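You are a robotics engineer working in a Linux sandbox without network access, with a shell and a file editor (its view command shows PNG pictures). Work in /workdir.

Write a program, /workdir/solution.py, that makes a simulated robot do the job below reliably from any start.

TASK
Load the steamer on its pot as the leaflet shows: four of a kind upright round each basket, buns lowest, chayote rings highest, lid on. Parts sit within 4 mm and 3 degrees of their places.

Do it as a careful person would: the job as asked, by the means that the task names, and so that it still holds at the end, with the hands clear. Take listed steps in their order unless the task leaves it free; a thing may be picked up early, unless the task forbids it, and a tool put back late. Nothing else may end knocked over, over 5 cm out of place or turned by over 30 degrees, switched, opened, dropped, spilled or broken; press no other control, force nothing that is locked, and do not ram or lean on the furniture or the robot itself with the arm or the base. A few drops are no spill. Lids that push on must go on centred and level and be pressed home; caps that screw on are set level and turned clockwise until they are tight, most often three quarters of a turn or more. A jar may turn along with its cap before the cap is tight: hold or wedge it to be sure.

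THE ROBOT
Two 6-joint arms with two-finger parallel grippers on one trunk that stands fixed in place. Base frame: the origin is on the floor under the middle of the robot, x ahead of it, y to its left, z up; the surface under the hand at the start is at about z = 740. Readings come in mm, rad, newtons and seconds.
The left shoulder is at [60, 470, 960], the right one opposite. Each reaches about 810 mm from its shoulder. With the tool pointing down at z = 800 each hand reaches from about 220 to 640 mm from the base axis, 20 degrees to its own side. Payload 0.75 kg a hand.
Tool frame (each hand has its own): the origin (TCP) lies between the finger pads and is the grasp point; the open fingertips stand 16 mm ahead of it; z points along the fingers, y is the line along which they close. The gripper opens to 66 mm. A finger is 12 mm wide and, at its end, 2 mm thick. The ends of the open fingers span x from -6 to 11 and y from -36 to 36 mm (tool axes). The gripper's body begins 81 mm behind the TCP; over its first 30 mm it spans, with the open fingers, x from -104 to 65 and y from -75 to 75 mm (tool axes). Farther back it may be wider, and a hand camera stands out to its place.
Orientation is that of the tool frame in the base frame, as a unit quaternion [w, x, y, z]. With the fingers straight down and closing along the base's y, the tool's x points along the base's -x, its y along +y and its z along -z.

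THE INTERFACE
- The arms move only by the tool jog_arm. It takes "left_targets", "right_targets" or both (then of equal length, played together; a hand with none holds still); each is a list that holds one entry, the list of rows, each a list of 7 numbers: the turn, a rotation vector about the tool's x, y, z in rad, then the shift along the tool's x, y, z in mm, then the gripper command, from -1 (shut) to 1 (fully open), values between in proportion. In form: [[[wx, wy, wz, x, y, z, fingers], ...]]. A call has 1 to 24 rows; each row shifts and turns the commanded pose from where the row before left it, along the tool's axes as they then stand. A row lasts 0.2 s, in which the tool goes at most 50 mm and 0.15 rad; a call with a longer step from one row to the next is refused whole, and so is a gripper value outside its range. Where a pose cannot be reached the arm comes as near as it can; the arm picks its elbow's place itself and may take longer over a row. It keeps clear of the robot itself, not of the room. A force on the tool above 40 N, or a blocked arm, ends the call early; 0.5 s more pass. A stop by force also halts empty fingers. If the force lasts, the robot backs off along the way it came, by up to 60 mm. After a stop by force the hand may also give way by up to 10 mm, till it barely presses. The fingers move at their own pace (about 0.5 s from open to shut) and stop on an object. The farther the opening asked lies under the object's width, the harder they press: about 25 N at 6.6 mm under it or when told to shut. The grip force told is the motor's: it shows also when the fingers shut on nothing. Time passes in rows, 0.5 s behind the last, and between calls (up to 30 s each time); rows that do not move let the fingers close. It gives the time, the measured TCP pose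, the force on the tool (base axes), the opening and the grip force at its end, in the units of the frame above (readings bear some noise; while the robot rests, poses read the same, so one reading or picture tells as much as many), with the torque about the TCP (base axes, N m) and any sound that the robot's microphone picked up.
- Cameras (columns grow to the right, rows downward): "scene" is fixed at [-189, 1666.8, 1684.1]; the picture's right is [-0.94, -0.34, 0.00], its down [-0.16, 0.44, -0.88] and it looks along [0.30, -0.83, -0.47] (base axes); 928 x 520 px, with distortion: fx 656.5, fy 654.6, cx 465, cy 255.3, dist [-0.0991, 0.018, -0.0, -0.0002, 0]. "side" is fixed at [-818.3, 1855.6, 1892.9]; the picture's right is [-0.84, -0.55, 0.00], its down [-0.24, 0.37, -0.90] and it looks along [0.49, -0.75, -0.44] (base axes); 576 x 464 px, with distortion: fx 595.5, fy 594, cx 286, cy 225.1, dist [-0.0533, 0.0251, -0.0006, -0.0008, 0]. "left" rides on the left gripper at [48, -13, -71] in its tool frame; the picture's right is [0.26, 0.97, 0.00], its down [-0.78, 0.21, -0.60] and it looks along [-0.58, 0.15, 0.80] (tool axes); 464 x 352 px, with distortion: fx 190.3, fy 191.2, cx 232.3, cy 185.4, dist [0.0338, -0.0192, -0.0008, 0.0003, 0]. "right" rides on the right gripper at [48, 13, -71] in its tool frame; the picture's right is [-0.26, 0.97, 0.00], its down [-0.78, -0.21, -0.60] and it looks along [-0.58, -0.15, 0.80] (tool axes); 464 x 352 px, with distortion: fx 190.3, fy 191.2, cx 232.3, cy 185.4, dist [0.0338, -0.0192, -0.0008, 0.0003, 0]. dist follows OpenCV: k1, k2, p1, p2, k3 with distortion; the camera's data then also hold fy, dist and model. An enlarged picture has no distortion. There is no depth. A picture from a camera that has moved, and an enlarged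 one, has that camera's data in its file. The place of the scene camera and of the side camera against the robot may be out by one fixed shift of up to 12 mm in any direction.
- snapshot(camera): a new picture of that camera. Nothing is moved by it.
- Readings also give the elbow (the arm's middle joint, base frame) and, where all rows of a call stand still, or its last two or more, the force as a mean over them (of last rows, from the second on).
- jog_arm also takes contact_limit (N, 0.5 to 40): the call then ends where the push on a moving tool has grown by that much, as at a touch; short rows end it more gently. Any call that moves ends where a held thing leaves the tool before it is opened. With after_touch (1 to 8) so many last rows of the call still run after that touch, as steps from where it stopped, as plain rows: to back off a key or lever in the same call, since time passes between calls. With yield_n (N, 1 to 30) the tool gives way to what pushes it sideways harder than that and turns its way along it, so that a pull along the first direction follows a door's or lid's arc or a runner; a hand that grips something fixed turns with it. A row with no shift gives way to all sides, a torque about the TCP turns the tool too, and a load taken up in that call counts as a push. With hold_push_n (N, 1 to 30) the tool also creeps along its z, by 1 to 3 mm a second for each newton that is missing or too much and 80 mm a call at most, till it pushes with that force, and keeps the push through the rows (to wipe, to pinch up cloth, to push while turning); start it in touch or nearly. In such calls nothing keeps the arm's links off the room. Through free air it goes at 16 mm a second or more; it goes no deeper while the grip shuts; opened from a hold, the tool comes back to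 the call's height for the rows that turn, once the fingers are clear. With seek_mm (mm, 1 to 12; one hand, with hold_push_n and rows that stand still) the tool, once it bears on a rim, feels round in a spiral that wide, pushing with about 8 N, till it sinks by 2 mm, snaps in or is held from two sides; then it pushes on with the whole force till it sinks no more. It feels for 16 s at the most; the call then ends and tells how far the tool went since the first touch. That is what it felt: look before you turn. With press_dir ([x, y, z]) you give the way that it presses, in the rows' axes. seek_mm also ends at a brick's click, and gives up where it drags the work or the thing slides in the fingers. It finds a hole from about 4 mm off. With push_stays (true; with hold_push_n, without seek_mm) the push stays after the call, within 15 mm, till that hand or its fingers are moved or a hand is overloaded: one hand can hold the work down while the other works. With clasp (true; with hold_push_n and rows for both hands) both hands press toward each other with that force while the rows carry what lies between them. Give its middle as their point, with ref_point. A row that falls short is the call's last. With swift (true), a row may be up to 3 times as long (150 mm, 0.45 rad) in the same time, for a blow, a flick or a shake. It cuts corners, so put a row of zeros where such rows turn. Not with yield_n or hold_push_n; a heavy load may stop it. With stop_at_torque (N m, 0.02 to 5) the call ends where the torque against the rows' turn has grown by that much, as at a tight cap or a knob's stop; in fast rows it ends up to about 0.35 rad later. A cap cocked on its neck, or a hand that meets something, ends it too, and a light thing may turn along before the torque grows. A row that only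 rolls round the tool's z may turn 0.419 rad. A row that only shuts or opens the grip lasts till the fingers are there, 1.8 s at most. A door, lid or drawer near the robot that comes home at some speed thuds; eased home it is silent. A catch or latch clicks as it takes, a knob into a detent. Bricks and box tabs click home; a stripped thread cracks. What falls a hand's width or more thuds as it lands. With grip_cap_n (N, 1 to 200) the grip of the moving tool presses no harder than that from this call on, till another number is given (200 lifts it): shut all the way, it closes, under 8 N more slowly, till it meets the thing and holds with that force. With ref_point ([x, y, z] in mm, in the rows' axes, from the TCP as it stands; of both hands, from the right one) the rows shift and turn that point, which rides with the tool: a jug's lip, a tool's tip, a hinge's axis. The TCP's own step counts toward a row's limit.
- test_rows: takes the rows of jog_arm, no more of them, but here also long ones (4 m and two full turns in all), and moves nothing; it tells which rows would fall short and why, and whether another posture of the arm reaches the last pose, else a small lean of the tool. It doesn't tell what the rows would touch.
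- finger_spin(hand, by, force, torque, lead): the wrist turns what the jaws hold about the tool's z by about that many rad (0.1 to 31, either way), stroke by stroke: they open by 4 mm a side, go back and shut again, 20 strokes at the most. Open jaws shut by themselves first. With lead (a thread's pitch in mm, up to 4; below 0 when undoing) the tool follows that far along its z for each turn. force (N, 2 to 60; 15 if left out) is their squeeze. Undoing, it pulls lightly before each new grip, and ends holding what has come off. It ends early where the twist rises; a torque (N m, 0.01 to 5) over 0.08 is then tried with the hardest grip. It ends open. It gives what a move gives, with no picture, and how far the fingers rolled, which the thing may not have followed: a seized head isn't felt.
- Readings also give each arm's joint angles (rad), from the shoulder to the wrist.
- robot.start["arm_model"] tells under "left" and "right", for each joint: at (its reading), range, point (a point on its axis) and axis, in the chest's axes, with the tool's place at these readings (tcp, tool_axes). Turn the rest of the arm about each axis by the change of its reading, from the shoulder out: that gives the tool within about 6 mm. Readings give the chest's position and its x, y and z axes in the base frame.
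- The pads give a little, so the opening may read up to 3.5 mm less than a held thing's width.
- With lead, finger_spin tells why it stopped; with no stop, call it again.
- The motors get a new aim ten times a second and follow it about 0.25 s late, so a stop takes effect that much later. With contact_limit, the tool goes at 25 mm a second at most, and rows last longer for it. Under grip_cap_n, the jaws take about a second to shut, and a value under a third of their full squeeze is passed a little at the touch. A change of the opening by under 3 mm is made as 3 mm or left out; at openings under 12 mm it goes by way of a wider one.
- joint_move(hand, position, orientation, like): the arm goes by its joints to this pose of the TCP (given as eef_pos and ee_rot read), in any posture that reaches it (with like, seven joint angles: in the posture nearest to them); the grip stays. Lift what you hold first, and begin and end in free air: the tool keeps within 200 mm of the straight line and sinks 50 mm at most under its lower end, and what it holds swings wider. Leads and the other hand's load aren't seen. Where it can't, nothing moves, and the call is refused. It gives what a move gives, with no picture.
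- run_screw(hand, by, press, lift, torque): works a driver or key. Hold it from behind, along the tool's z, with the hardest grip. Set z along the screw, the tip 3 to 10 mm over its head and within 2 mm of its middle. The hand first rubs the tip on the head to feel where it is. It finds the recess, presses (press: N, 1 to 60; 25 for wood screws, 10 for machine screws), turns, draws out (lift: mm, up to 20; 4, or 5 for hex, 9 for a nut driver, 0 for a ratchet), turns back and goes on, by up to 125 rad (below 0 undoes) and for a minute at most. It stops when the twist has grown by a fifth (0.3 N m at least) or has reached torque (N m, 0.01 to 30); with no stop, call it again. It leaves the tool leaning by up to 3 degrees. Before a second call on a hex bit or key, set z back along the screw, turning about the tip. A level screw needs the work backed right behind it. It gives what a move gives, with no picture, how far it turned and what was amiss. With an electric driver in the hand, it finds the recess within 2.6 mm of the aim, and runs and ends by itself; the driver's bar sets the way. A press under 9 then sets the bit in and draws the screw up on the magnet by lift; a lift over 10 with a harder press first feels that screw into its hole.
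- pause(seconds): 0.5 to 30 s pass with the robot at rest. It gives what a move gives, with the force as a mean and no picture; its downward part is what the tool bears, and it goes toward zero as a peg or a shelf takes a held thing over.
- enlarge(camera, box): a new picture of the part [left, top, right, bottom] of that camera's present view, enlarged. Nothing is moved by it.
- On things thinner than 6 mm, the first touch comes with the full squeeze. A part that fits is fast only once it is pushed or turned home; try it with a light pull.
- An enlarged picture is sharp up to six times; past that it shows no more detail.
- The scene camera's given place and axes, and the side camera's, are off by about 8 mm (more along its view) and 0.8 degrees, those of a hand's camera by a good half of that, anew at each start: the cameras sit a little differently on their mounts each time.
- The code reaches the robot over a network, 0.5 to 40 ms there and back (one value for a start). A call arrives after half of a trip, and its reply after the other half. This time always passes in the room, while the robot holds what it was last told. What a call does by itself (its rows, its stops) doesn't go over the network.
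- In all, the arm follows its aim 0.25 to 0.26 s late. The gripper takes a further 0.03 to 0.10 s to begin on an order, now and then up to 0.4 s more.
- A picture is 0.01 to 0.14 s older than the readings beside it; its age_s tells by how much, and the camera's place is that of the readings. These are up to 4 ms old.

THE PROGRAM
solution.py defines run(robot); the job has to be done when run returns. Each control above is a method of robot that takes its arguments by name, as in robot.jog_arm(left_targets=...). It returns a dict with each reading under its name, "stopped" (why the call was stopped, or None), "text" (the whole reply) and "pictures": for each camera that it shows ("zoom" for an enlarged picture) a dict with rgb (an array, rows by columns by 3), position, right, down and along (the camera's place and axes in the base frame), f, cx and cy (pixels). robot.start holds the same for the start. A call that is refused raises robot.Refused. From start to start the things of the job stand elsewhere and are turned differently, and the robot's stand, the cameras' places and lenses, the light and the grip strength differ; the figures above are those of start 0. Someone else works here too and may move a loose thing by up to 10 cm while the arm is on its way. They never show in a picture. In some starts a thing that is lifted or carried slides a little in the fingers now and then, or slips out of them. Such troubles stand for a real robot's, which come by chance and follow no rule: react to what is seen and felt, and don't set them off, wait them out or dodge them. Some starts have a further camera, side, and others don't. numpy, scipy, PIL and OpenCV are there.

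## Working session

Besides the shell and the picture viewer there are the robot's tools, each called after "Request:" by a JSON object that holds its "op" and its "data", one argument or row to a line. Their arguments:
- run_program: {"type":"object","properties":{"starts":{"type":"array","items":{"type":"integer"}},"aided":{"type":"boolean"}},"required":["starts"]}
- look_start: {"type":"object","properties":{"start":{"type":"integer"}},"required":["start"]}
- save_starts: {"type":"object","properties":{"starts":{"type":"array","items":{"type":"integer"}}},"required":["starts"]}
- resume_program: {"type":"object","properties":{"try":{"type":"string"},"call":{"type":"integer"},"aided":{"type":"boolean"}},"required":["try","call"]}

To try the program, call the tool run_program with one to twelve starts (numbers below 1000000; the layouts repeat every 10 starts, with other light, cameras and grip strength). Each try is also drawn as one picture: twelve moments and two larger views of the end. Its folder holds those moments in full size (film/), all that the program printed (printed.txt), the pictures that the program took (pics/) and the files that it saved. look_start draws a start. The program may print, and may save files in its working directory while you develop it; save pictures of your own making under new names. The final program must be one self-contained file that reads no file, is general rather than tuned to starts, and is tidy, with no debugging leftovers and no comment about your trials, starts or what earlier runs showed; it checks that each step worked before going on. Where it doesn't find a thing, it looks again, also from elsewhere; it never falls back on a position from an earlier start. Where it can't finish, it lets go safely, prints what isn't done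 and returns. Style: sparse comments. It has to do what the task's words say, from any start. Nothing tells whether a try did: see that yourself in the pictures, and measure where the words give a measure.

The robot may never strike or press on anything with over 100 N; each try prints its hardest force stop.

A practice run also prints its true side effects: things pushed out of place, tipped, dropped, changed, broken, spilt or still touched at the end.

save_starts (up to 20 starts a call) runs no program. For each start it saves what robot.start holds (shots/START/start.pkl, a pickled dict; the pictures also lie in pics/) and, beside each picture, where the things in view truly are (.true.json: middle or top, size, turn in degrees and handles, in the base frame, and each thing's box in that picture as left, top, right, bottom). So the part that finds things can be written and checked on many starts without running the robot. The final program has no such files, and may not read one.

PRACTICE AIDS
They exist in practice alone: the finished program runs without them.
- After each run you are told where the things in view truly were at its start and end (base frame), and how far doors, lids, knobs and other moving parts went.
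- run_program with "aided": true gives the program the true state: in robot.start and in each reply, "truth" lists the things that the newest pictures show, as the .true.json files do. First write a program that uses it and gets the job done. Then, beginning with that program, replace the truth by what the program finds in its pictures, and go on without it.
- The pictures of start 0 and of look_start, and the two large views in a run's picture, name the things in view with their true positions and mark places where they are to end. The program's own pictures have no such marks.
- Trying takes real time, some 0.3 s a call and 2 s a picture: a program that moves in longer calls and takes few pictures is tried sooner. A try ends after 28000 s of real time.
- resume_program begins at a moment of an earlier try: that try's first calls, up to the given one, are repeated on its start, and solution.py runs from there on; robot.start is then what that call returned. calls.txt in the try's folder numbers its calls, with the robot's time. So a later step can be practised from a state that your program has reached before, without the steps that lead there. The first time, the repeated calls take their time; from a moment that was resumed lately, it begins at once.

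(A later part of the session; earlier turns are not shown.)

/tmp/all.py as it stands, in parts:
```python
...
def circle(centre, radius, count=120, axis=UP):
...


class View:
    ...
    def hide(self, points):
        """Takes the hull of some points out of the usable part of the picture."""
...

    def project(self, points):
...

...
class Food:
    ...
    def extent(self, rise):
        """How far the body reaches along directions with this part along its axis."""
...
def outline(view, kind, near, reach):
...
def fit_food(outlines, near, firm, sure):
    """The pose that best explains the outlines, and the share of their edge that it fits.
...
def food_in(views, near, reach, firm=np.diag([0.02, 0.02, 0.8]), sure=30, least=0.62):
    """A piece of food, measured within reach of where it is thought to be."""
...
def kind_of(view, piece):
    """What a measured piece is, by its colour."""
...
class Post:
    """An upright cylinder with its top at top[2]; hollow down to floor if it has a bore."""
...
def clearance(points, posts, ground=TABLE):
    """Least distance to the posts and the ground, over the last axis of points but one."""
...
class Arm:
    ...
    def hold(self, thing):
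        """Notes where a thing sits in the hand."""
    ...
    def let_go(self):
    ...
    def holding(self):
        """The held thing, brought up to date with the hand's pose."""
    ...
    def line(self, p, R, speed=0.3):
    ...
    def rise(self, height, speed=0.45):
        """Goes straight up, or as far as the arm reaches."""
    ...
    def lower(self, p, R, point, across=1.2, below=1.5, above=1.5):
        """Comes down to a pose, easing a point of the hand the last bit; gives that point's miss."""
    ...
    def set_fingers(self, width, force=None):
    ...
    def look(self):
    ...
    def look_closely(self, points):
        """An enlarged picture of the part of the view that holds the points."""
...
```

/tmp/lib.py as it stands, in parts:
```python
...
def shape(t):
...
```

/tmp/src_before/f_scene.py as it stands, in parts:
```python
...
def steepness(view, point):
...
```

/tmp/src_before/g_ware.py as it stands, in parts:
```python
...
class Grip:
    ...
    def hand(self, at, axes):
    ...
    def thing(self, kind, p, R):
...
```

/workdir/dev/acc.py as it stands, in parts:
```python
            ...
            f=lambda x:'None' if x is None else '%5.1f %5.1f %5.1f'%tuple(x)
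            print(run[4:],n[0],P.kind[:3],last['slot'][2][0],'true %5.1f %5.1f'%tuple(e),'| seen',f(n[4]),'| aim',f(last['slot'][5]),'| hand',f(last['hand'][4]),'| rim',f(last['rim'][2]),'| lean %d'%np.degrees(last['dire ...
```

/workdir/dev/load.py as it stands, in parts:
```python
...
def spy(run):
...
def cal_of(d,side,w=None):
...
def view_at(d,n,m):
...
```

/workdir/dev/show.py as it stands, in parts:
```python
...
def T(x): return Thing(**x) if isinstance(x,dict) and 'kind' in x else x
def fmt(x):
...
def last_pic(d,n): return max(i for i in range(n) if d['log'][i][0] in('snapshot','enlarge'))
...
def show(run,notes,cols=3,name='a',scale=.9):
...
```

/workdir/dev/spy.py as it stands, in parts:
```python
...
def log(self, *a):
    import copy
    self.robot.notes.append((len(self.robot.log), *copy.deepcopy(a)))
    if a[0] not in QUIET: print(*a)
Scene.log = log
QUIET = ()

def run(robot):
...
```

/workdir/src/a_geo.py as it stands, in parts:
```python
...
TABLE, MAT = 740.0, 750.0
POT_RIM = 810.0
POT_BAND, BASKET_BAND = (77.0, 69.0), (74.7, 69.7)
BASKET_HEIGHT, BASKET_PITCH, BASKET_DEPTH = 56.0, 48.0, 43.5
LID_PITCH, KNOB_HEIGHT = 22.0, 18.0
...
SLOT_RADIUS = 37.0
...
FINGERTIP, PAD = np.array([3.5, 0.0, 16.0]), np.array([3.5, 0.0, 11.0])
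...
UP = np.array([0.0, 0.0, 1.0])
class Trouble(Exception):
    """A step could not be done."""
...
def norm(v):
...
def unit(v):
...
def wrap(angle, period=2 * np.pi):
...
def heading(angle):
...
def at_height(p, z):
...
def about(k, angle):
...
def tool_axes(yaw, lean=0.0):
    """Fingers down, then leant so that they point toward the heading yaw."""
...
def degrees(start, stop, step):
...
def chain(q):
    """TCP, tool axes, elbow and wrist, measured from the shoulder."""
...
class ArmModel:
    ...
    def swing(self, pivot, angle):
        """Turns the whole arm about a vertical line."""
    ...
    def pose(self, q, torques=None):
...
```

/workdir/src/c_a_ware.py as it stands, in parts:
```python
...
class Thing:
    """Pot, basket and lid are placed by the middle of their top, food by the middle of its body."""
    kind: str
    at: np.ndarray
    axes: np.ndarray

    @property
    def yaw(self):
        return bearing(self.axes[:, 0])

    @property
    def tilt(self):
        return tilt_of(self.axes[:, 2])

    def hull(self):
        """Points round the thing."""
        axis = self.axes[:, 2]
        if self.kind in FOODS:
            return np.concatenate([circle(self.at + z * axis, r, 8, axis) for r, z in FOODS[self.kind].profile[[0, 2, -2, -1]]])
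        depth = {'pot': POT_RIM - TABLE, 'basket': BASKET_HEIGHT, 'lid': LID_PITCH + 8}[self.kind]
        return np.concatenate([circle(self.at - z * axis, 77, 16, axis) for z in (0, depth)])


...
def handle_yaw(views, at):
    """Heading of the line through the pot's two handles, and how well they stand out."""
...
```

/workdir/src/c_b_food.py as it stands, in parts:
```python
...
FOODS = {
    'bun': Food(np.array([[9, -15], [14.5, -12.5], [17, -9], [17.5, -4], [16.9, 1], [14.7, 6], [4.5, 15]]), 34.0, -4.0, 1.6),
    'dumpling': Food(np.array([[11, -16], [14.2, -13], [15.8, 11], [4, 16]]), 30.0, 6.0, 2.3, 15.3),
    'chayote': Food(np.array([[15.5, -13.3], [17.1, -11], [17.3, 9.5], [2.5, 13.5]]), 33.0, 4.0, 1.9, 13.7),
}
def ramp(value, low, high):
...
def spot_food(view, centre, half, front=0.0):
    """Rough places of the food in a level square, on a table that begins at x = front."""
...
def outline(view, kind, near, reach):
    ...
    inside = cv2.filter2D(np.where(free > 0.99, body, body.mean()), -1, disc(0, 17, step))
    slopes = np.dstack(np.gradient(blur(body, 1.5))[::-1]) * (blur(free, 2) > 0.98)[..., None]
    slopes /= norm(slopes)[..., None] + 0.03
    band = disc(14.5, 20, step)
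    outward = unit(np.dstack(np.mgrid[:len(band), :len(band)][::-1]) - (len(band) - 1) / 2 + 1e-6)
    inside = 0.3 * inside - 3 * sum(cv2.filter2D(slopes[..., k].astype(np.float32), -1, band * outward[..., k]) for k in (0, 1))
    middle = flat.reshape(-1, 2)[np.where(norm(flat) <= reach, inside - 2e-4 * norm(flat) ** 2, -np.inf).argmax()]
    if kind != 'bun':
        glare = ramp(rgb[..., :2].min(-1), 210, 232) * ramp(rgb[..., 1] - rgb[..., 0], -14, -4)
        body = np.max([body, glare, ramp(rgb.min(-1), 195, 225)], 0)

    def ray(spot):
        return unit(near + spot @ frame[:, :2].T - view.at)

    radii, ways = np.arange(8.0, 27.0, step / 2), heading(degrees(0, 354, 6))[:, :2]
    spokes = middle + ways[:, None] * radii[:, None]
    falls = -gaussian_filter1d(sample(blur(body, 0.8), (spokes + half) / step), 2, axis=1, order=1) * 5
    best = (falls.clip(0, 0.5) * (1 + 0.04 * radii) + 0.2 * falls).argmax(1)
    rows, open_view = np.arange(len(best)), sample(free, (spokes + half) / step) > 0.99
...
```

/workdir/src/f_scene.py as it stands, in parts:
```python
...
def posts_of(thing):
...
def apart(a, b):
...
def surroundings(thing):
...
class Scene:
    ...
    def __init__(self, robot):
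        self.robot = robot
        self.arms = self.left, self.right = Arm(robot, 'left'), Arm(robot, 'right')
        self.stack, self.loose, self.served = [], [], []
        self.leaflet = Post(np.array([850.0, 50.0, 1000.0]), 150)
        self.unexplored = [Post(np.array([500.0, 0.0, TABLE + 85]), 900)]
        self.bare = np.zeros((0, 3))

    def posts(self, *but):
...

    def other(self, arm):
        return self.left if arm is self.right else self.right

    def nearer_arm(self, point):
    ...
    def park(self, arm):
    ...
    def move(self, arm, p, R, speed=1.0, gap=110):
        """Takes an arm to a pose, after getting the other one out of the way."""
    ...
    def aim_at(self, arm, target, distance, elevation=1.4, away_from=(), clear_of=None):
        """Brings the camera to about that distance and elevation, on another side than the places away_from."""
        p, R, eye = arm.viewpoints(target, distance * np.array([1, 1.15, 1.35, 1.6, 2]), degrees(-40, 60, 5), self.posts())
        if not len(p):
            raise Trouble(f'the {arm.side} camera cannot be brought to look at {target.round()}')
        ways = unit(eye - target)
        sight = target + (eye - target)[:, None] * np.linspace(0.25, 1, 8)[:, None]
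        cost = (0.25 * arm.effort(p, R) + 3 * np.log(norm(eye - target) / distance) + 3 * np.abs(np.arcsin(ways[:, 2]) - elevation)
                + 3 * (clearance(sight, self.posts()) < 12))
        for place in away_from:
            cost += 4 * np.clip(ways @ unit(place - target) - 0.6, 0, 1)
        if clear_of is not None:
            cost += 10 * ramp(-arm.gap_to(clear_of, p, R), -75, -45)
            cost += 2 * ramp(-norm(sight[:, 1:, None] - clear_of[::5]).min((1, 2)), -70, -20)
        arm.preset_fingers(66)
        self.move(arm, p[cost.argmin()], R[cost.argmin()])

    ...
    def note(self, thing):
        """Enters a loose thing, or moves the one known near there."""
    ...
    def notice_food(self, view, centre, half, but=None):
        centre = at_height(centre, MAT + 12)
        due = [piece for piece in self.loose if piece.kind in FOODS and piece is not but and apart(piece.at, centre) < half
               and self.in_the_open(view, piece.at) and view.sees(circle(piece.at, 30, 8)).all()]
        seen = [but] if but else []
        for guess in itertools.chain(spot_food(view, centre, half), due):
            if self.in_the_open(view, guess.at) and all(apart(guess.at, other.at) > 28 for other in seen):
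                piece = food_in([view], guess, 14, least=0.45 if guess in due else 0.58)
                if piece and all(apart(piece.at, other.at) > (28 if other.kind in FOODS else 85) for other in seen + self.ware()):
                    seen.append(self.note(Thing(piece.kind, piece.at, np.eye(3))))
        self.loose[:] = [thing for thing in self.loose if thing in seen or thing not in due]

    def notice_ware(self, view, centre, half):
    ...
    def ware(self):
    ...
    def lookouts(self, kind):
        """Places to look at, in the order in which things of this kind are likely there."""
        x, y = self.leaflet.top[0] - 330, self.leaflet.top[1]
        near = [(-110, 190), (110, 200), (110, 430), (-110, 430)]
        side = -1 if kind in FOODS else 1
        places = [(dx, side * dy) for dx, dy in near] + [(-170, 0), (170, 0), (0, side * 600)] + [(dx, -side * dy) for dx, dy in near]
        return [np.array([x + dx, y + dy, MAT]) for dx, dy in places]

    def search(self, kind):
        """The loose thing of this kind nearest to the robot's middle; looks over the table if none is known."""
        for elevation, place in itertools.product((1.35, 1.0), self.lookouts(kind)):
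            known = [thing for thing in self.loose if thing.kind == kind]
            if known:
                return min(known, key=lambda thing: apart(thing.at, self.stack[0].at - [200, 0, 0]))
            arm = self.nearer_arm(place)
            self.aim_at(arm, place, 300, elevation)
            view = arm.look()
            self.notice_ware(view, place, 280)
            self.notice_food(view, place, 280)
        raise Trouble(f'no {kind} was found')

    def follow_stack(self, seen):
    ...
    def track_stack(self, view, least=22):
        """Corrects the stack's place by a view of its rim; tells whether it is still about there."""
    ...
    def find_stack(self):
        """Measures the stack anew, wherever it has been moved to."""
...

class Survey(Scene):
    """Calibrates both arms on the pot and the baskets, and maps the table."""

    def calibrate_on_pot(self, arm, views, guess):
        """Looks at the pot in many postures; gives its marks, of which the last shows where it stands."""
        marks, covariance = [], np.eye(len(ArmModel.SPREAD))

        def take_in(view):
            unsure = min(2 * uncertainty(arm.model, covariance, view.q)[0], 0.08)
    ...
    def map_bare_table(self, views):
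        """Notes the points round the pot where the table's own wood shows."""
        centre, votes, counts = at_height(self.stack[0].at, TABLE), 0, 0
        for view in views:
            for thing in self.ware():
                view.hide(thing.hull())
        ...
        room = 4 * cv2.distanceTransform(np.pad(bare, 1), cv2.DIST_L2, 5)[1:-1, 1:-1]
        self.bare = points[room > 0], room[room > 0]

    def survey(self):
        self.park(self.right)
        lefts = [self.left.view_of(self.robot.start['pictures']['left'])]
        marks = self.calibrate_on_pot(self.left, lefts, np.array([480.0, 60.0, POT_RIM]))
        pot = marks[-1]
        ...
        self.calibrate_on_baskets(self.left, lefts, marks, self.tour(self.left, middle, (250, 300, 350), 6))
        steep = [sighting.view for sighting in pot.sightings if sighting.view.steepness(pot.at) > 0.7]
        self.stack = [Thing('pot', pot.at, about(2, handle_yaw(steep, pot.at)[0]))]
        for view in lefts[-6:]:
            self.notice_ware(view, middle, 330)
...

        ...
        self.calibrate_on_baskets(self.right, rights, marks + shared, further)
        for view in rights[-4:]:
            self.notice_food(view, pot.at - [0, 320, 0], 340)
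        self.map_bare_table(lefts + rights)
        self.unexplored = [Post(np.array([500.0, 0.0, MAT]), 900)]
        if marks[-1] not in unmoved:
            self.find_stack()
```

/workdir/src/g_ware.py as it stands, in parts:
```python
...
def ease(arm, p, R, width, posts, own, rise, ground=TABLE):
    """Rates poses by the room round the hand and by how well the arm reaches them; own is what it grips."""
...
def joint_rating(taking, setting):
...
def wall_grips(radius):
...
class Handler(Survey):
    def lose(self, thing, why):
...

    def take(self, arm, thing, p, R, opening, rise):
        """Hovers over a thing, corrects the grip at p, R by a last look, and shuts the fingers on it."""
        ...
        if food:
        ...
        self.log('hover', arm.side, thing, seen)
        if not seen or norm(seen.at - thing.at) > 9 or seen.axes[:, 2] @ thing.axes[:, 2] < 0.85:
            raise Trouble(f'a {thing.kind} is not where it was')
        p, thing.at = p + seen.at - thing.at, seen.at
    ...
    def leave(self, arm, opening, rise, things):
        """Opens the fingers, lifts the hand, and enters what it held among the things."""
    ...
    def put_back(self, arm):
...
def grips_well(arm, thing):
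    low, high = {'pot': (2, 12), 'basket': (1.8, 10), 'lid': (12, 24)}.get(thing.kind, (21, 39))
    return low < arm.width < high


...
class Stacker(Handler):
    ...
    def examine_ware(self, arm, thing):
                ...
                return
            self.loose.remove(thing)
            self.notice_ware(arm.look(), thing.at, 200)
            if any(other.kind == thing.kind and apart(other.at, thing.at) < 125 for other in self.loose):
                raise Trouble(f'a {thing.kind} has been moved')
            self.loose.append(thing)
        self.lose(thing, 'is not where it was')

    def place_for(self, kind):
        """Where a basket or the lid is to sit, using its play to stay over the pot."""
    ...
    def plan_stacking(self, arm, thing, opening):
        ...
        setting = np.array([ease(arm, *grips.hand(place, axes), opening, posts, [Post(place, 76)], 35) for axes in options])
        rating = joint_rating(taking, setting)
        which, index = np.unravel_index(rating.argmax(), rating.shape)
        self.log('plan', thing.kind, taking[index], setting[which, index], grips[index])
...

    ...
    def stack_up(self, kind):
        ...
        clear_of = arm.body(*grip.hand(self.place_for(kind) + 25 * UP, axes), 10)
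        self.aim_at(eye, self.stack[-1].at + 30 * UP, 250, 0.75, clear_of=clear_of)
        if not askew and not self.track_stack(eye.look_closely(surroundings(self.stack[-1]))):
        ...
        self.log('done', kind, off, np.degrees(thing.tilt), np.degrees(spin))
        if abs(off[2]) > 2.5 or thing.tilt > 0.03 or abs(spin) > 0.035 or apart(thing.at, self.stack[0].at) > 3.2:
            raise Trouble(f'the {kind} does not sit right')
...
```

```bash
cd /workdir && grep -c "Halt" src/a_geo.py src/e_arm.py && cat > /tmp/v13.py <<'E'
exec(open('/workdir/dev/show.py').read().split("if __name__")[0])
ims=[]
for run in ['015_start1','015_start4','015_start0']:
    d=spy(run);M={s:cal_of(d,s) for s in('left','right')}
    for n in d['notes']:
        if n[1]=='hover' and n[3]['kind']=='dumpling':
            k=last_pic(d,n[0]);v=view_at(d,k,M[n[2]]);t=T(n[3]);o=outline(v,t.kind,t.at,12);sh=fit_food([o],t,np.diag([.02,.02,2.]),100)[1]
            if sh<.75:
                P=v.project(circle(t.at+11*UP,14,40)).round().astype(int);print(run,n[0],round(sh,2),np.median(v.rgb[P[:,1],P[:,0]],0),v.model.white)
E
python3 /tmp/v13.py
```

```text
src/a_geo.py:1
src/e_arm.py:1
015_start1 303 0.53 [218.27 230.   186.52] [0.96 1.   1.08]
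015_start1 310 0.6 [219.23 230.   182.2 ] [0.96 1.   1.08]
015_start1 331 0.55 [215.38 226.   182.74] [0.96 1.   1.08]
015_start1 380 0.5 [218.27 230.   190.29] [0.96 1.   1.08]
```

```bash
cd /workdir && python3 - <<'E'
s=open('src/c_b_food.py').read()
s=s.replace("""        glare = ramp(rgb[..., :2].min(-1), 210, 232) * ramp(rgb[..., 1] - rgb[..., 0], -14, -4)
        body = np.max([body, glare, ramp(rgb.min(-1), 195, 225)], 0)
""","""        white = max(np.percentile(view.rgb[..., 1], 99.7), 215)
        glare = ramp(rgb[..., 1] / white, 0.86, 0.95) * ramp(rgb[..., 1] - rgb[..., 0], -14, -4)
        body = np.max([body, glare, ramp(rgb.min(-1) / white, 0.78, 0.9)], 0)
""")
open('src/c_b_food.py','w').write(s)

s=open('src/f_scene.py').read()
s=s.replace("        self.bare = np.zeros((0, 3))\n","        self.front, self.bare, self.room = 0.0, np.zeros((0, 3)), np.zeros(0)\n        self.setbacks, self.chance = 0, np.random.default_rng(0)\n")
s=s.replace('''    def other(self, arm):''','''    def vary(self, ratings):
        """Blurs the ratings after a setback, so that the next attempt goes another way."""
        return ratings + 0.4 * min(self.setbacks, 4) * self.chance.random(np.shape(ratings))

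    def other(self, arm):''')
s=s.replace('''        for place in away_from:
''','''        backdrop = target[0] - ways[:, 0] / ways[:, 2].clip(0.2) * 35
        cost = self.vary(cost) + 3 * ramp(self.front - backdrop, -25, 15)
        for place in away_from:
''')
s=s.replace("for guess in itertools.chain(spot_food(view, centre, half), due):","for guess in itertools.chain(spot_food(view, centre, half, self.front), due):")
s=s.replace('''                if piece and all(apart(piece.at, other.at) > (28 if other.kind in FOODS else 85) for other in seen + self.ware()):
''','''                if piece and all(apart(piece.at, other.at) > (28 if other.kind in FOODS else 85) for other in seen + self.ware()):
''')
s=s.replace('''        places = [(dx, side * dy) for dx, dy in near] + [(-170, 0), (170, 0), (0, side * 600)] + [(dx, -side * dy) for dx, dy in near]
''','''        further = [(-190, side * dy) for dy in (0, 230, 460)] + [(170, 0), (0, side * 600)]
        places = [(dx, side * dy) for dx, dy in near] + further + [(dx, -side * dy) for dx, dy in near]
''')
s=s.replace('''            self.aim_at(arm, place, 300, elevation)
            view = arm.look()
            self.notice_ware(view, place, 280)
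            self.notice_food(view, place, 280)
        raise Trouble(f'no {kind} was found')
''','''            self.look_round(place, elevation)
        raise Trouble(f'no {kind} was found')
''').replace('''            arm = self.nearer_arm(place)
            self.look_round''','''            self.look_round''')
s=s.replace('''    def search(self, kind):''','''    def look_round(self, place, elevation=1.35):
        arm = self.nearer_arm(place)
        self.aim_at(arm, place, 280, elevation)
        view = arm.look()
        self.notice_ware(view, place, 280)
        self.notice_food(view, place, 280)

    def search(self, kind):''')
s=s.replace('''                return min(known, key=lambda thing: apart(thing.at, self.stack[0].at - [200, 0, 0]))''','''                return min(known, key=lambda thing: apart(thing.at, self.stack[0].at - [200, 0, 0]) + 400 * (thing.refusals // 2))''')
s=s.replace("        self.bare = points[room > 0], room[room > 0]\n","        self.bare, self.room = points[room > 0], room[room > 0]\n        self.front = points[room > 12][:, 0].min() - 14\n")
s=s.replace('''        steep = [sighting.view for sighting in pot.sightings if sighting.view.steepness(pot.at) > 0.7]
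        self.stack = [Thing('pot', pot.at, about(2, handle_yaw(steep, pot.at)[0]))]
''','''        self.stack = [Thing('pot', pot.at, about(2, pot_yaw(pot)))]
''')
s=s.replace('''        for view in rights[-4:]:
            self.notice_food(view, pot.at - [0, 320, 0], 340)
        self.map_bare_table(lefts + rights)
''','''        if unmoved:
            self.right.model.swing(pot.at, wrap(self.stack[0].yaw - pot_yaw(unmoved[0]), np.pi).clip(-0.04, 0.04))
            for view in rights:
                view.place()
        self.map_bare_table(lefts + rights)
        for view in rights[-4:]:
            self.notice_food(view, pot.at - [0, 320, 0], 340)
''')
s=s.replace('''class Survey(Scene):''','''def pot_yaw(mark):
    steep = [sighting.view for sighting in mark.sightings if sighting.view.steepness(mark.at) > 0.7]
    return handle_yaw(steep, mark.at)[0]


class Survey(Scene):''')
open('src/f_scene.py','w').write(s)
s=open('src/c_a_ware.py').read()
s=s.replace("    axes: np.ndarray\n\n    @property\n    def yaw","    axes: np.ndarray\n    refusals: int = 0\n\n    @property\n    def yaw")
open('src/c_a_ware.py','w').write(s)
E
python3 /tmp/v11.py 015_start0 015_start1 015_start4 015_start9 | grep -v "old\|bun"; grep -n "def search" -A12 src/f_scene.py
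```

```text
('chayote', 'check', 'new') 4 [1. 1. 1.]
('chayote', 'examine', 'new') 28 [0.92 0.95 0.97]
('chayote', 'hand', 'new') 6 [0.79 0.87 0.98]
('chayote', 'hover', 'new') 19 [1. 1. 1.]
('chayote', 'left', 'new') 4 [0.9  0.92 0.98]
('dumpling', 'check', 'new') 7 [0.98 0.99 1.  ]
('dumpling', 'examine', 'new') 37 [0.95 0.98 1.  ]
('dumpling', 'hand', 'new') 15 [0.61 0.77 0.9 ]
('dumpling', 'hover', 'new') 36 [0.94 1.   1.  ]
('dumpling', 'left', 'new') 8 [0.93 0.97 1.  ]
151:    def search(self, kind):
152-        """The loose thing of this kind nearest to the robot's middle; looks over the table if none is known."""
153-        for elevation, place in itertools.product((1.35, 1.0), self.lookouts(kind)):
154-            known = [thing for thing in self.loose if thing.kind == kind]
155-            if known:
156-                return min(known, key=lambda thing: apart(thing.at, self.stack[0].at - [200, 0, 0]) + 400 * (thing.refusals // 2))
157-            self.look_round(place, elevation)
158-        raise Trouble(f'no {kind} was found')
159-
160-    def follow_stack(self, seen):
161-        """Moves the stack along with its top, which was seen here."""
162-        origin, spin = self.stack[-1].at, wrap(seen.yaw - self.stack[-1].yaw, np.pi)
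163-        R = about(2, spin * (abs(spin) > 0.06 or apart(seen.at, origin) > 8))
```

```bash
cd /workdir && sed -i 's/ + 400 \* (thing.refusals \/\/ 2))/)/' src/f_scene.py && sed -i '/    refusals: int = 0/d' src/c_a_ware.py && python3 - <<'E'
s=open('src/g_ware.py').read()
s=s.replace('''        if not seen or norm(seen.at - thing.at) > 9 or seen.axes[:, 2] @ thing.axes[:, 2] < 0.85:
''','''        if not seen or norm(seen.at - thing.at) > 9 or seen.tilt > thing.tilt + 0.5:
''')
s=s.replace("get(thing.kind, (21, 39))","get(thing.kind, (20, 47))")
s=s.replace('''        rating = joint_rating(taking, setting)
        which''','''        rating = joint_rating(self.vary(taking), setting)
        which''')
s=s.replace("self.aim_at(eye, self.stack[-1].at + 30 * UP, 250, 0.75, clear_of=clear_of)","self.aim_at(eye, self.stack[-1].at + 55 * UP, 240, 0.72, clear_of=clear_of)")
s=s.replace("abs(spin) > 0.035 or","abs(spin) > 0.03 or")
s=s.replace('''            self.loose.remove(thing)
            self.notice_ware(arm.look(), thing.at, 200)
            if any(other.kind == thing.kind and apart(other.at, thing.at) < 125 for other in self.loose):
                raise Trouble(f'a {thing.kind} has been moved')
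            self.loose.append(thing)
        self.lose(thing, 'is not where it was')
''','''            self.seek(thing, lambda: self.notice_ware(arm.look(), thing.at, 200))
        self.lose(thing, 'is not where it was')
''')
s=s.replace('''    def take(self, arm, thing''','''    def seek(self, thing, look):
        """Gives a thing up if a look shows a new one of its kind, which is then taken to be it."""
        self.loose.remove(thing)
        known = self.loose[:]
        look()
        if any(other.kind == thing.kind and other not in known for other in self.loose):
            raise Trouble(f'a {thing.kind} has been moved')
        self.loose.append(thing)

    def take(self, arm, thing''')
s+='''
    def shift_pot(self, home):
        """Slides the empty pot over bare table, to where a hand reaches all round it."""
        pot, points = self.stack[0], at_height_of(self.bare, POT_RIM)
        spans = np.array([apart(points, arm.shoulder) for arm in self.arms])
        cost = (spans.min(0).clip(585) + 0.1 * apart(points, pot.at) + 3 * (spans[0] - 675).clip(0)
                + 20 * (apart(points, home) - 42).clip(0) + 1e4 * (self.room < 84))
        for thing in self.loose:
            cost += 1e4 * (apart(points, thing.at) < (135 if thing.kind in FOODS else 190))
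        if cost.min() > 1e4:
            raise Trouble('there is no room for the pot within reach')
        goal, grips, posts = points[cost.argmin()], wall_grips(73.0), self.posts(pot)
        ratings = [joint_rating(*(ease(arm, *grips.hand(at, pot.axes), 30, posts, [Post(at, 78)], 45) for at in (pot.at, goal)))
                   - 9 * (np.abs(unit(grips.p)[:, 0]) > 0.5) for arm in self.arms]
        which, index = np.unravel_index(self.vary(np.array(ratings)).argmax(), np.shape(ratings))
        self.log('pot', pot, goal, which, ratings[which][index], grips[index])
        if ratings[which][index] < -4:
            raise Trouble('no grip was found for the pot')
        arm = self.arms[which]
        self.take(arm, pot, *grips[index].hand(pot.at, pot.axes), 30, 45)
        p, R = arm.pose()
        try:
            arm.line(p + at_height(goal - pot.at, 0), R, 0.08)
        finally:
            self.leave(arm, 30, 45, [])
        pot.at, pot.axes = at_height(pot.at, POT_RIM), about(2, pot.yaw)
        self.find_stack()
'''
s=s.replace("at_height_of(self.bare, POT_RIM)","self.bare + (POT_RIM - TABLE) * UP")
open('src/g_ware.py','w').write(s)
E
cat > src/h_food.py <<'E'


# ---------------------------------------------------------------- serving the food

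LEANS, ASLANT = degrees(-45, 60, 5), 0.22
HAND_AXES = tool_axes(*np.meshgrid(degrees(0, 355, 5), LEANS, indexing='ij'))
DROPS = np.array([2.5, 6.0, 10.0, 15.0])


def opening_for(piece):
    return FOODS[piece.kind].width + (7.5 if piece.tilt < ASLANT else 15)


def pads_on(piece):
    """Where the middle of the finger pads is to be."""
    grip, axis = FOODS[piece.kind].grip, piece.axes[:, 2]
    return piece.at + min(grip, grip * max(axis[2], 0)) * axis + 2 * (piece.tilt > ASLANT) * UP


@dataclass
class Options:
    """Poses of a hand and their ratings, with the hand's lean along the last axis of these."""
    rating: np.ndarray
    p: np.ndarray
    R: np.ndarray

    def best_by_lean(self):
        count = len(LEANS)
        best = self.rating.reshape(-1, count).argmax(0), np.arange(count)
        return Options(self.rating.reshape(-1, count)[best], self.p.reshape(-1, count, 3)[best], self.R.reshape(-1, count, 3, 3)[best])


class Server(Stacker):
    """Either hand serves; food that it cannot reach is handed on by way of the table."""

    def slots(self, kind):
        pot, top = self.stack[0], self.stack[-1]
        middle = at_height((pot.at + top.at) / 2, top.at[2] - BASKET_DEPTH + FOODS[kind].foot)
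        return middle + SLOT_RADIUS * heading(pot.yaw + degrees(45, 315, 90))

    def misfit(self, piece, kind):
        return norm(self.slots(kind) - piece.at).min() + 100 * (piece.kind != kind or piece.tilt > ASLANT)

    def basket_posts(self, pieces, but):
        top = self.stack[-1].at
        return [Post(top, *BASKET_BAND, top[2] - BASKET_DEPTH)] + [posts_of(piece)[0] for piece in pieces if piece is not but]

    def ways_to_take(self, arm, piece):
        p, axis = pads_on(piece) - HAND_AXES @ PAD, piece.axes[:, 2]
        posts = self.basket_posts(self.served, piece) if piece in self.served else self.posts(piece)
        ground = piece.at[2] - FOODS[piece.kind].extent(-axis[2:])[0]
        skew = np.abs(np.sin(2 * np.arcsin(HAND_AXES[..., 1] @ axis)))
        rating = ease(arm, p, HAND_AXES, opening_for(piece), posts, [], 50, ground) - (4 if piece.kind == 'bun' else 9) * skew
        return Options(self.vary(rating), p, HAND_AXES)

    def ways_to_set(self, arm, piece, posts):
        """For each lean, the best pose that lets go of a piece a little over where it is to stand."""
        p = pads_on(piece) + DROPS[:, None, None, None] * UP - HAND_AXES @ PAD
        R = np.broadcast_to(HAND_AXES, p.shape + (3,))
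        rating = ease(arm, p, R, opening_for(piece), posts, [], 50) - 0.4 * (DROPS - DROPS[0])[:, None, None]
        return Options(rating, p, R).best_by_lean()

    def slot_ratings(self, kind):
        """How well each arm can fill each slot when the other three are full."""
        pieces = [Thing(kind, slot, np.eye(3)) for slot in self.slots(kind)]
        return np.array([[self.ways_to_set(arm, piece, self.basket_posts(pieces, piece)).rating.max() for piece in pieces]
                         for arm in self.arms])

    def relay_spot(self, piece):
        """Where a piece can stand on bare table that both hands reach."""
        points = self.bare
        cost = np.max([apart(points, arm.shoulder) for arm in self.arms], 0) + 1e3 * ((points[:, 0] < 225) | (self.room < 28))
        cost += 6 * (55 - self.room).clip(0) + 4 * (160 - apart(points, self.stack[0].at)).clip(0)
        for thing in self.loose:
            if thing is not piece:
                cost += 12 * ((75 if thing.kind in FOODS else 135) - apart(points, thing.at)).clip(0)
        if cost.min() > 1200:
            raise Trouble('there is no room to put food down')
        return points[cost.argmin()] + FOODS[piece.kind].foot * UP

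    def examine_food(self, piece):
        """Measures a loose piece from the side, and from another side too if it lies askew."""
        arm, eyes, views = self.nearer_arm(piece.at + [0, 50, 0]), [], []
        for _ in range(3):
            self.aim_at(arm, piece.at, 160, 0.9, eyes)
            view = arm.look_closely(surroundings(piece))
            eyes.append(view.at)
            seen = food_in(views + [view], piece, 18, np.diag([0.02, 0.02, 0.15]), 10)
            self.log('examine', arm.side, piece, seen)
            if not seen:
                views.clear()
                self.seek(piece, lambda: self.notice_food(arm.look(), piece.at, 160))
                continue
            piece.at, piece.axes, kind = seen.at, seen.axes, kind_of(view, seen)
            if kind != piece.kind:
                piece.kind = kind
                raise Trouble(f'a {kind} was taken for something else')
            if piece.tilt < 0.15 or views:
                piece.axes = piece.axes if piece.tilt > ASLANT else np.eye(3)
                return self.notice_food(arm.look(), piece.at, 120, piece)
            views.append(view)
        if not views:
            self.lose(piece, 'is not where it was')

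    def look_past(self, arm):
        """A view past the held piece, whose place between the fingers is measured on the way."""
        piece, R, view = arm.holding(), arm.pose()[1], arm.look()
        seen = food_in([view], piece, 8, R.T * [[0.05], [3.0], [1.5]], 300, 0.45)
        self.log('hand', piece, seen, None if not seen else (seen.at - piece.at) @ R)
        if seen and norm(seen.at - piece.at) < 10:
            piece.at = seen.at
            arm.hold(piece)
        view.hide(piece.hull())
        return view

    def set_aside(self, piece):
        """Stands a piece on the table between the hands, as nearly upright as it can be turned."""
        food, spot = FOODS[piece.kind], self.relay_spot(piece)
        topples, plans = 0.8 if piece.kind == 'bun' else 0.52, []
        for arm in self.arms:
            taking, setting = self.ways_to_take(arm, piece), self.ways_to_set(arm, Thing(piece.kind, spot, np.eye(3)), self.posts(piece))
            slant = np.arccos((piece.axes[:, 2] @ taking.R @ setting.R[:, 2].T).clip(-1, 1))
            rating = (joint_rating(taking.rating[..., None], setting.rating) - 12 * slant - 25 * ramp(slant, topples - 0.3, topples + 0.05)
                      - 200 * (np.minimum(taking.rating[..., None] + 2, setting.rating + 4) < 0))
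            best = np.unravel_index(rating.argmax(), rating.shape)
            plans.append((rating[best], arm, taking.p[best[:2]], taking.R[best[:2]], setting.R[best[2]], slant[best],
                          (setting.p[best[2]] + setting.R[best[2]] @ PAD - spot)[2] - food.grip))
        rating, arm, p, R, turned, slant, drop = max(plans, key=lambda plan: plan[0])
        self.log('aside', arm.side, piece, spot, rating, np.degrees([np.arcsin(-R[2, 0]), np.arcsin(-turned[2, 0]), slant]), drop)
        if rating < -100:
            raise Trouble(f'no grip was found for a {piece.kind}')
        opening = opening_for(piece)
        self.take(arm, piece, p, R, opening, 50)
        arm.rise(60)
        goal = at_height(spot, TABLE + max(food.extent(-np.cos([slant]))[0] + DROPS[0], food.foot + drop))
        self.move(arm, goal + 50 * UP - turned @ arm.grip.point, turned, 0.8)
        self.notice_food(self.look_past(arm), spot, 70)
        if any(apart(thing.at, spot) < 48 for thing in self.loose):
            raise Trouble('the place for putting food down is taken')
        arm.lower(goal - turned @ arm.grip.point, turned, arm.grip.point, 3, 1.5, 2)
        self.leave(arm, opening, 50, self.loose)
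        piece.at, piece.axes = at_height(piece.at, spot[2]), np.eye(3)

    def set_in_slot(self, arm, index, p, R):
        """Lowers the held piece to its slot, correcting the pose p, R by sight, and measures it there."""
        piece = arm.held
        lift = (p + R @ PAD - self.slots(piece.kind)[index])[2] - FOODS[piece.kind].grip
        self.move(arm, p + 50 * UP, R, 0.8)
        before = self.stack[-1].at
        if not self.track_stack(self.look_past(arm)):
            self.unsure = True
            raise Trouble('the steamer is not where it was')
        self.log('rim', self.stack[-1].at - before)
        slot = self.slots(piece.kind)[index]
        miss = arm.lower(slot + lift * UP - R @ arm.grip.point, R, arm.grip.point, 0.8, 1.5, 1.5)
        self.log('slot', arm.side, index, miss, arm.holding().at - slot)
        if norm(miss) > 5:
            raise Trouble(f'a {piece.kind} did not get down into the basket')
        self.leave(arm, opening_for(piece), 50, self.served)
        piece.at, piece.axes = at_height(piece.at, slot[2]), np.eye(3)
        view = arm.look()
        self.track_stack(view)
        self.unsure = not self.measure_served(view, piece)
        self.log('left', piece, self.unsure, piece.at - self.slots(piece.kind)[index])

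    def measure_served(self, view, piece):
        """Measures a piece in the top basket; tells whether it was seen."""
        level = self.stack[-1].at[2] - BASKET_DEPTH + FOODS[piece.kind].foot
        seen = food_in([view], Thing(piece.kind, at_height(piece.at, level), np.eye(3)), 12, np.diag([0.02, 0.02, 2.0]), 60, 0.55)
        if seen:
            piece.at, piece.axes = seen.at, seen.axes if seen.tilt > 1.5 * ASLANT else np.eye(3)
        return seen is not None

    def check_basket(self):
        """Looks into the top basket and notes what lies there."""
        top = self.stack[-1]
        arm = self.nearer_arm(top.at)
        self.aim_at(arm, top.at - 20 * UP, 200, 1.45)
        view = arm.look_closely(circle(top.at, 90))
        if not self.track_stack(view):
            self.find_stack()
            raise Trouble('the steamer has been moved')
        found = []
        for piece in self.served + spot_food(view, top.at - 25 * UP, 100):
            if (all(apart(piece.at, other.at) > 24 for other in found) and apart(piece.at, top.at) < 62
                    and self.measure_served(view, piece) and all(apart(piece.at, other.at) > 24 for other in found)):
                piece.kind = piece.kind if piece in self.served else kind_of(view, piece)
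                found.append(piece)
        self.log('check', [self.misfit(piece, piece.kind) for piece in found], *found)
        if len(found) < len(self.served) and not self.setbacks:
            raise Trouble('not all the food was seen in the basket')
        self.served[:], self.unsure = found, False

    def serve(self, kind, piece):
        """Takes a piece to a slot if one hand can do that well, and else to the table between the hands."""
        slots, ratings = self.slots(kind), self.slot_ratings(kind)
        free = [i for i in range(4) if all(apart(other.at, slots[i]) > 33 for other in self.served if other is not piece)]
        if piece.kind != kind or piece.tilt > ASLANT or not free:
            return self.set_aside(piece)
        index = min(free, key=lambda i: ratings[:, i].max() - 100 * (apart(piece.at, slots[i]) < 15))
        direct = piece in self.served or apart(piece.at, self.relay_spot(piece)) < 25
        plans = []
        for arm, able in zip(self.arms, ratings[:, index]):
            if direct or able > ratings[:, index].max() - 1:
                taking = self.ways_to_take(arm, piece).best_by_lean()
                setting = self.ways_to_set(arm, Thing(kind, slots[index], np.eye(3)), self.basket_posts(self.served, piece))
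                rating = joint_rating(taking.rating, setting.rating)
                i = rating.argmax()
                if min(taking.rating[i], setting.rating[i]) > (-5 if direct else min(able - 1.5, 2)):
                    plans.append((rating[i], arm, (taking.p[i], taking.R[i]), (setting.p[i], setting.R[i])))
        if not plans:
            return self.set_aside(piece)
        rating, arm, taking, setting = max(plans, key=lambda plan: plan[0])
        self.log('direct', arm.side, piece, index, [rating, piece in self.served, np.arcsin(-setting[1][2, 0])])
        self.take(arm, piece, *taking, opening_for(piece), 50)
        arm.rise(60)
        self.set_in_slot(arm, index, *setting)
E
cat > src/i_job.py <<'E'


# ---------------------------------------------------------------- the job

class Cook(Server):

    def __init__(self, robot):
        super().__init__(robot)
        self.unsure = False

    def recover(self, halted):
        """Gets both hands empty and clear after a step that failed."""
        if halted:
            reply = self.robot.pause(seconds=1.0)
            for arm in self.arms:
                arm.note(reply)
                arm.aim = None
        for arm in self.arms:
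            if arm.held:
                arm.set_fingers(0)
                if grips_well(arm, arm.held):
                    self.put_back(arm)
                else:
                    self.note_fall(arm)
            elif clearance(arm.body(*arm.pose()), self.posts()) < 12:
                arm.set_fingers(max(arm.width, 33 * (arm.fingers + 1)))
                arm.rise(50, 0.3)

    def note_fall(self, arm):
        """Enters a thing that has slipped out, at the place under the hand."""
        thing, top = arm.holding(), self.stack[-1]
        arm.let_go()
        arm.rise(40)
        print(f'A {thing.kind} has slipped out of the {arm.side} hand.')
        if thing.kind in FOODS:
            self.unsure = self.unsure or apart(thing.at, top.at) < 130
            level = MAT + FOODS[thing.kind].foot
        else:
            level = MAT + (BASKET_HEIGHT if thing.kind == 'basket' else LID_PITCH + 8)
        if apart(thing.at, top.at) > 70:
            self.loose.append(Thing(thing.kind, at_height(thing.at, level), about(2, thing.yaw)))
        elif thing.kind not in FOODS:
            self.loose.append(Thing(thing.kind, at_height(thing.at, self.place_for(thing.kind)[2]), about(2, thing.yaw)))

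    def attempt(self, step, *arguments):
        """Does a step; after a failure, gets ready for another attempt."""
        for patience in (8, 3, 3, 3):
            try:
                step(*arguments)
                break
            except (Trouble, self.robot.Refused) as trouble:
                self.log('T', len(self.robot.log), str(trouble)[:90])
                self.setbacks += 1
                if patience == 8 and self.setbacks > patience:
                    self.tidy_up()
                    raise
                step, arguments = self.recover, [isinstance(trouble, (Halt, self.robot.Refused))]
        done = step != self.recover
        self.setbacks *= not done
        return done

    def insist(self, step, *arguments):
        while not self.attempt(step, *arguments):
            pass

    def bring_pot_into_reach(self, home):
        for _ in range(3):
            pot = self.stack[0]
            self.stack.append(Thing('basket', self.place_for('basket'), pot.axes))
            worst = self.slot_ratings('bun').max(0).min()
            self.stack.pop()
            if worst > -1.3 and apart(pot.at, self.left.shoulder) < 700:
                return
            self.shift_pot(home)

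    def serve_next(self, kind, tolerance):
        astray = [piece for piece in self.served if self.misfit(piece, kind) > tolerance]
        piece = max(astray, key=lambda piece: self.vary(self.misfit(piece, kind) / 50)) if astray else self.search(kind)
        if not astray:
            self.examine_food(piece)
        self.serve(kind, piece)

    def fill(self, kind):
        """Serves until a look into the basket shows four pieces in their places."""
        for step in range(45):
            tolerance = min(2.5 + 0.07 * max(step - 14, 0), 3.6)
            full = len(self.served) == 4 and all(self.misfit(piece, kind) < tolerance for piece in self.served)
            if full or self.unsure:
                self.insist(self.check_basket)
                if len(self.served) == 4 and all(self.misfit(piece, kind) < tolerance + 0.2 for piece in self.served):
                    return
            self.attempt(self.serve_next, kind, tolerance)
        raise Trouble(f'the {kind}s did not get into their places')

    def tidy_up(self):
        """Puts down what is held, and takes both hands away."""
        for step in (lambda: self.recover(True), lambda: self.park(self.left), lambda: self.park(self.right)):
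            try:
                step()
            except (Trouble, self.robot.Refused):
                pass


def run(robot):
    cook = Cook(robot)
    steps = [('find the pot and the parts', cook.insist, cook.survey),
             ('bring the pot into reach', lambda: cook.insist(cook.bring_pot_into_reach, cook.stack[0].at))]
    for kind in FOODS:
        steps += [(f'put on the basket for the {kind}s', cook.insist, cook.stack_up, 'basket'),
                  (f'set four {kind}s round it', cook.fill, kind)]
    steps.append(('put on the lid', cook.insist, cook.stack_up, 'lid'))
    try:
        while steps:
            _, step, *arguments = steps[0]
            step(*arguments)
            steps.pop(0)
        print('The steamer is loaded.')
    except (Trouble, robot.Refused) as trouble:
        print(f'Stopped because {trouble}. Not done: ' + '; '.join(step[0] for step in steps) + '.')
    cook.tidy_up()
E
python3 - <<'E'
s=open('/workdir/src/f_scene.py').read()
s=s.replace('''    def survey(self):
        self.park(self.right)
''','''    def survey(self):
        self.stack, self.loose = [], []
        self.park(self.right)
''')
s=s.replace('''        if marks[-1] not in unmoved:
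            self.find_stack()''','''        self.log('cal', self.left.model.errors, self.right.model.errors)
        self.log('world', self.stack, self.loose, (self.bare, self.room))
        if marks[-1] not in unmoved:
            self.find_stack()''')
open('/workdir/src/f_scene.py','w').write(s)
s=open('/workdir/dev/spy.py').read()
s=s.replace("    if a[0] not in QUIET: print(*a)\n","    if a[0] == 'T': print(*a)\n").replace("QUIET = ()\n","go = run\n")
open('/workdir/dev/spy.py','w').write(s)
s=open('/workdir/dev/acc.py').read()
s=s.replace("f(n[4])","f(n[4] if not n[3] else None)").replace("'| lean %d'%np.degrees(last['direct'][5][2]))","'| lean %d r%.1f %s'%(np.degrees(last['direct'][5][2]),last['direct'][5][0],'redo'*last['direct'][5][1]))")
open('/workdir/dev/acc.py','w').write(s)
E
dev/build.sh spy && cat > /tmp/v4.py <<'E'
exec(open('/workdir/dev/show.py').read().split("if __name__")[0])
d=spy('015_start4');w=[n for n in d['notes'] if n[1]=='world'][0]
class Rb: start=d['start']
class Done(Exception): pass
s=Cook(Rb)
def lg(*a): print(*[fmt(x) for x in a]);raise Done
s.log=lg
s.stack=[T(x) for x in w[2]];s.loose=[];s.bare,s.room=w[4];s.unexplored=[]
s.stack.append(Thing('basket',s.stack[0].at+48*UP,s.stack[0].axes))
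for kind,at,tilt in [('bun',[630,-95,753],131),('bun',[300,20,753],131),('chayote',[675,-264,757],90),('dumpling',[675,-93,766],0),('bun',[292,-443,759],48),('chayote',[234,-344,757],92)]:
  for az in (0,60,120,200,290) if tilt else (0,):
    p=Thing(kind,np.array(at,float),about(2,np.radians(az))@about(1,np.radians(tilt)));s.loose=[p];t=time.time()
    try: s.set_aside(p)
    except Done: pass
print(time.time()-t)
E
python3 /tmp/v4.py | cut -c1-150
```

```text
2169 solution.py
aside right bun[630. -95. 753.] y180.0 t131.0 [285.48  34.56 755.  ] -45.51 [ 35.   45.  121.3] 2.50
aside right bun[630. -95. 753.] y-120.0 t131.0 [285.48  34.56 755.  ] -44.91 [ 35.    45.   121.03] 2.50
aside right bun[630. -95. 753.] y-60.0 t131.0 [285.48  34.56 755.  ] -40.49 [ 45.   -35.    78.45] 6.00
aside right bun[630. -95. 753.] y20.0 t131.0 [285.48  34.56 755.  ] -30.37 [ 45. -30.  56.] 2.50
aside right bun[630. -95. 753.] y110.0 t131.0 [285.48  34.56 755.  ] -38.18 [ 45.   -35.    68.66] 6.00
aside left bun[300.  20. 753.] y180.0 t131.0 [285.48  34.56 755.  ] -32.03 [ 35. -30.  66.] 2.50
aside left bun[300.  20. 753.] y-120.0 t131.0 [285.48  34.56 755.  ] -31.04 [ 45.   -30.    56.19] 2.50
aside left bun[300.  20. 753.] y-60.0 t131.0 [285.48  34.56 755.  ] -32.32 [-25.    45.    61.18] 2.50
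aside left bun[300.  20. 753.] y20.0 t131.0 [285.48  34.56 755.  ] -30.37 [ 45. -30.  56.] 2.50
aside right bun[300.  20. 753.] y110.0 t131.0 [285.48  34.56 755.  ] -30.37 [ 45. -30.  56.] 2.50
aside right cha[ 675. -264.  757.] y0.0 t90.0 [285.48  34.56 753.3 ] -33.10 [25. 45. 70.] 2.50
aside right cha[ 675. -264.  757.] y60.0 t90.0 [285.48  34.56 753.3 ] -34.21 [30. 45. 75.] 2.50
aside right cha[ 675. -264.  757.] y120.0 t90.0 [285.48  34.56 753.3 ] -36.40 [-25.   0.  90.] 2.50
aside right cha[ 675. -264.  757.] y-160.0 t90.0 [285.48  34.56 753.3 ] -0.00 [-35.    50.    11.17] 6.00
aside right cha[ 675. -264.  757.] y-70.0 t90.0 [285.48  34.56 753.3 ] -36.45 [25.  0. 90.] 2.50
aside left dum[675. -93. 766.] y0.0 t0.0 [285.48  34.56 756.  ] -317.60 [0. 0. 0.] 2.50
aside right bun[ 292. -443.  759.] y0.0 t48.0 [285.48  34.56 755.  ] 6.62 [-30.  20.   2.] 2.50
aside right bun[ 292. -443.  759.] y60.0 t48.0 [285.48  34.56 755.  ] 6.63 [ 30. -20.   2.] 2.50
aside right bun[ 292. -443.  759.] y120.0 t48.0 [285.48  34.56 755.  ] 6.63 [ 30. -20.   2.] 2.50
aside right bun[ 292. -443.  759.] y-160.0 t48.0 [285.48  34.56 755.  ] 5.97 [-5. 40.  3.] 2.50
aside right bun[ 292. -443.  759.] y-70.0 t48.0 [285.48  34.56 755.  ] 6.63 [ 30. -20.   2.] 2.50
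aside right cha[ 234. -344.  757.] y180.0 t92.0 [285.48  34.56 753.3 ] 3.87 [-35.  45.  12.] 2.50
aside right cha[ 234. -344.  757.] y-120.0 t92.0 [285.48  34.56 753.3 ] 3.87 [-35.  45.  12.] 2.50
aside right cha[ 234. -344.  757.] y-60.0 t92.0 [285.48  34.56 753.3 ] 3.87 [-35.  45.  12.] 2.50
aside right cha[ 234. -344.  757.] y20.0 t92.0 [285.48  34.56 753.3 ] -28.85 [ 0.   45.   47.21] 2.50
aside right cha[ 234. -344.  757.] y110.0 t92.0 [285.48  34.56 753.3 ] 3.87 [-35.  45.  12.] 2.50
0.2301928997039795
```

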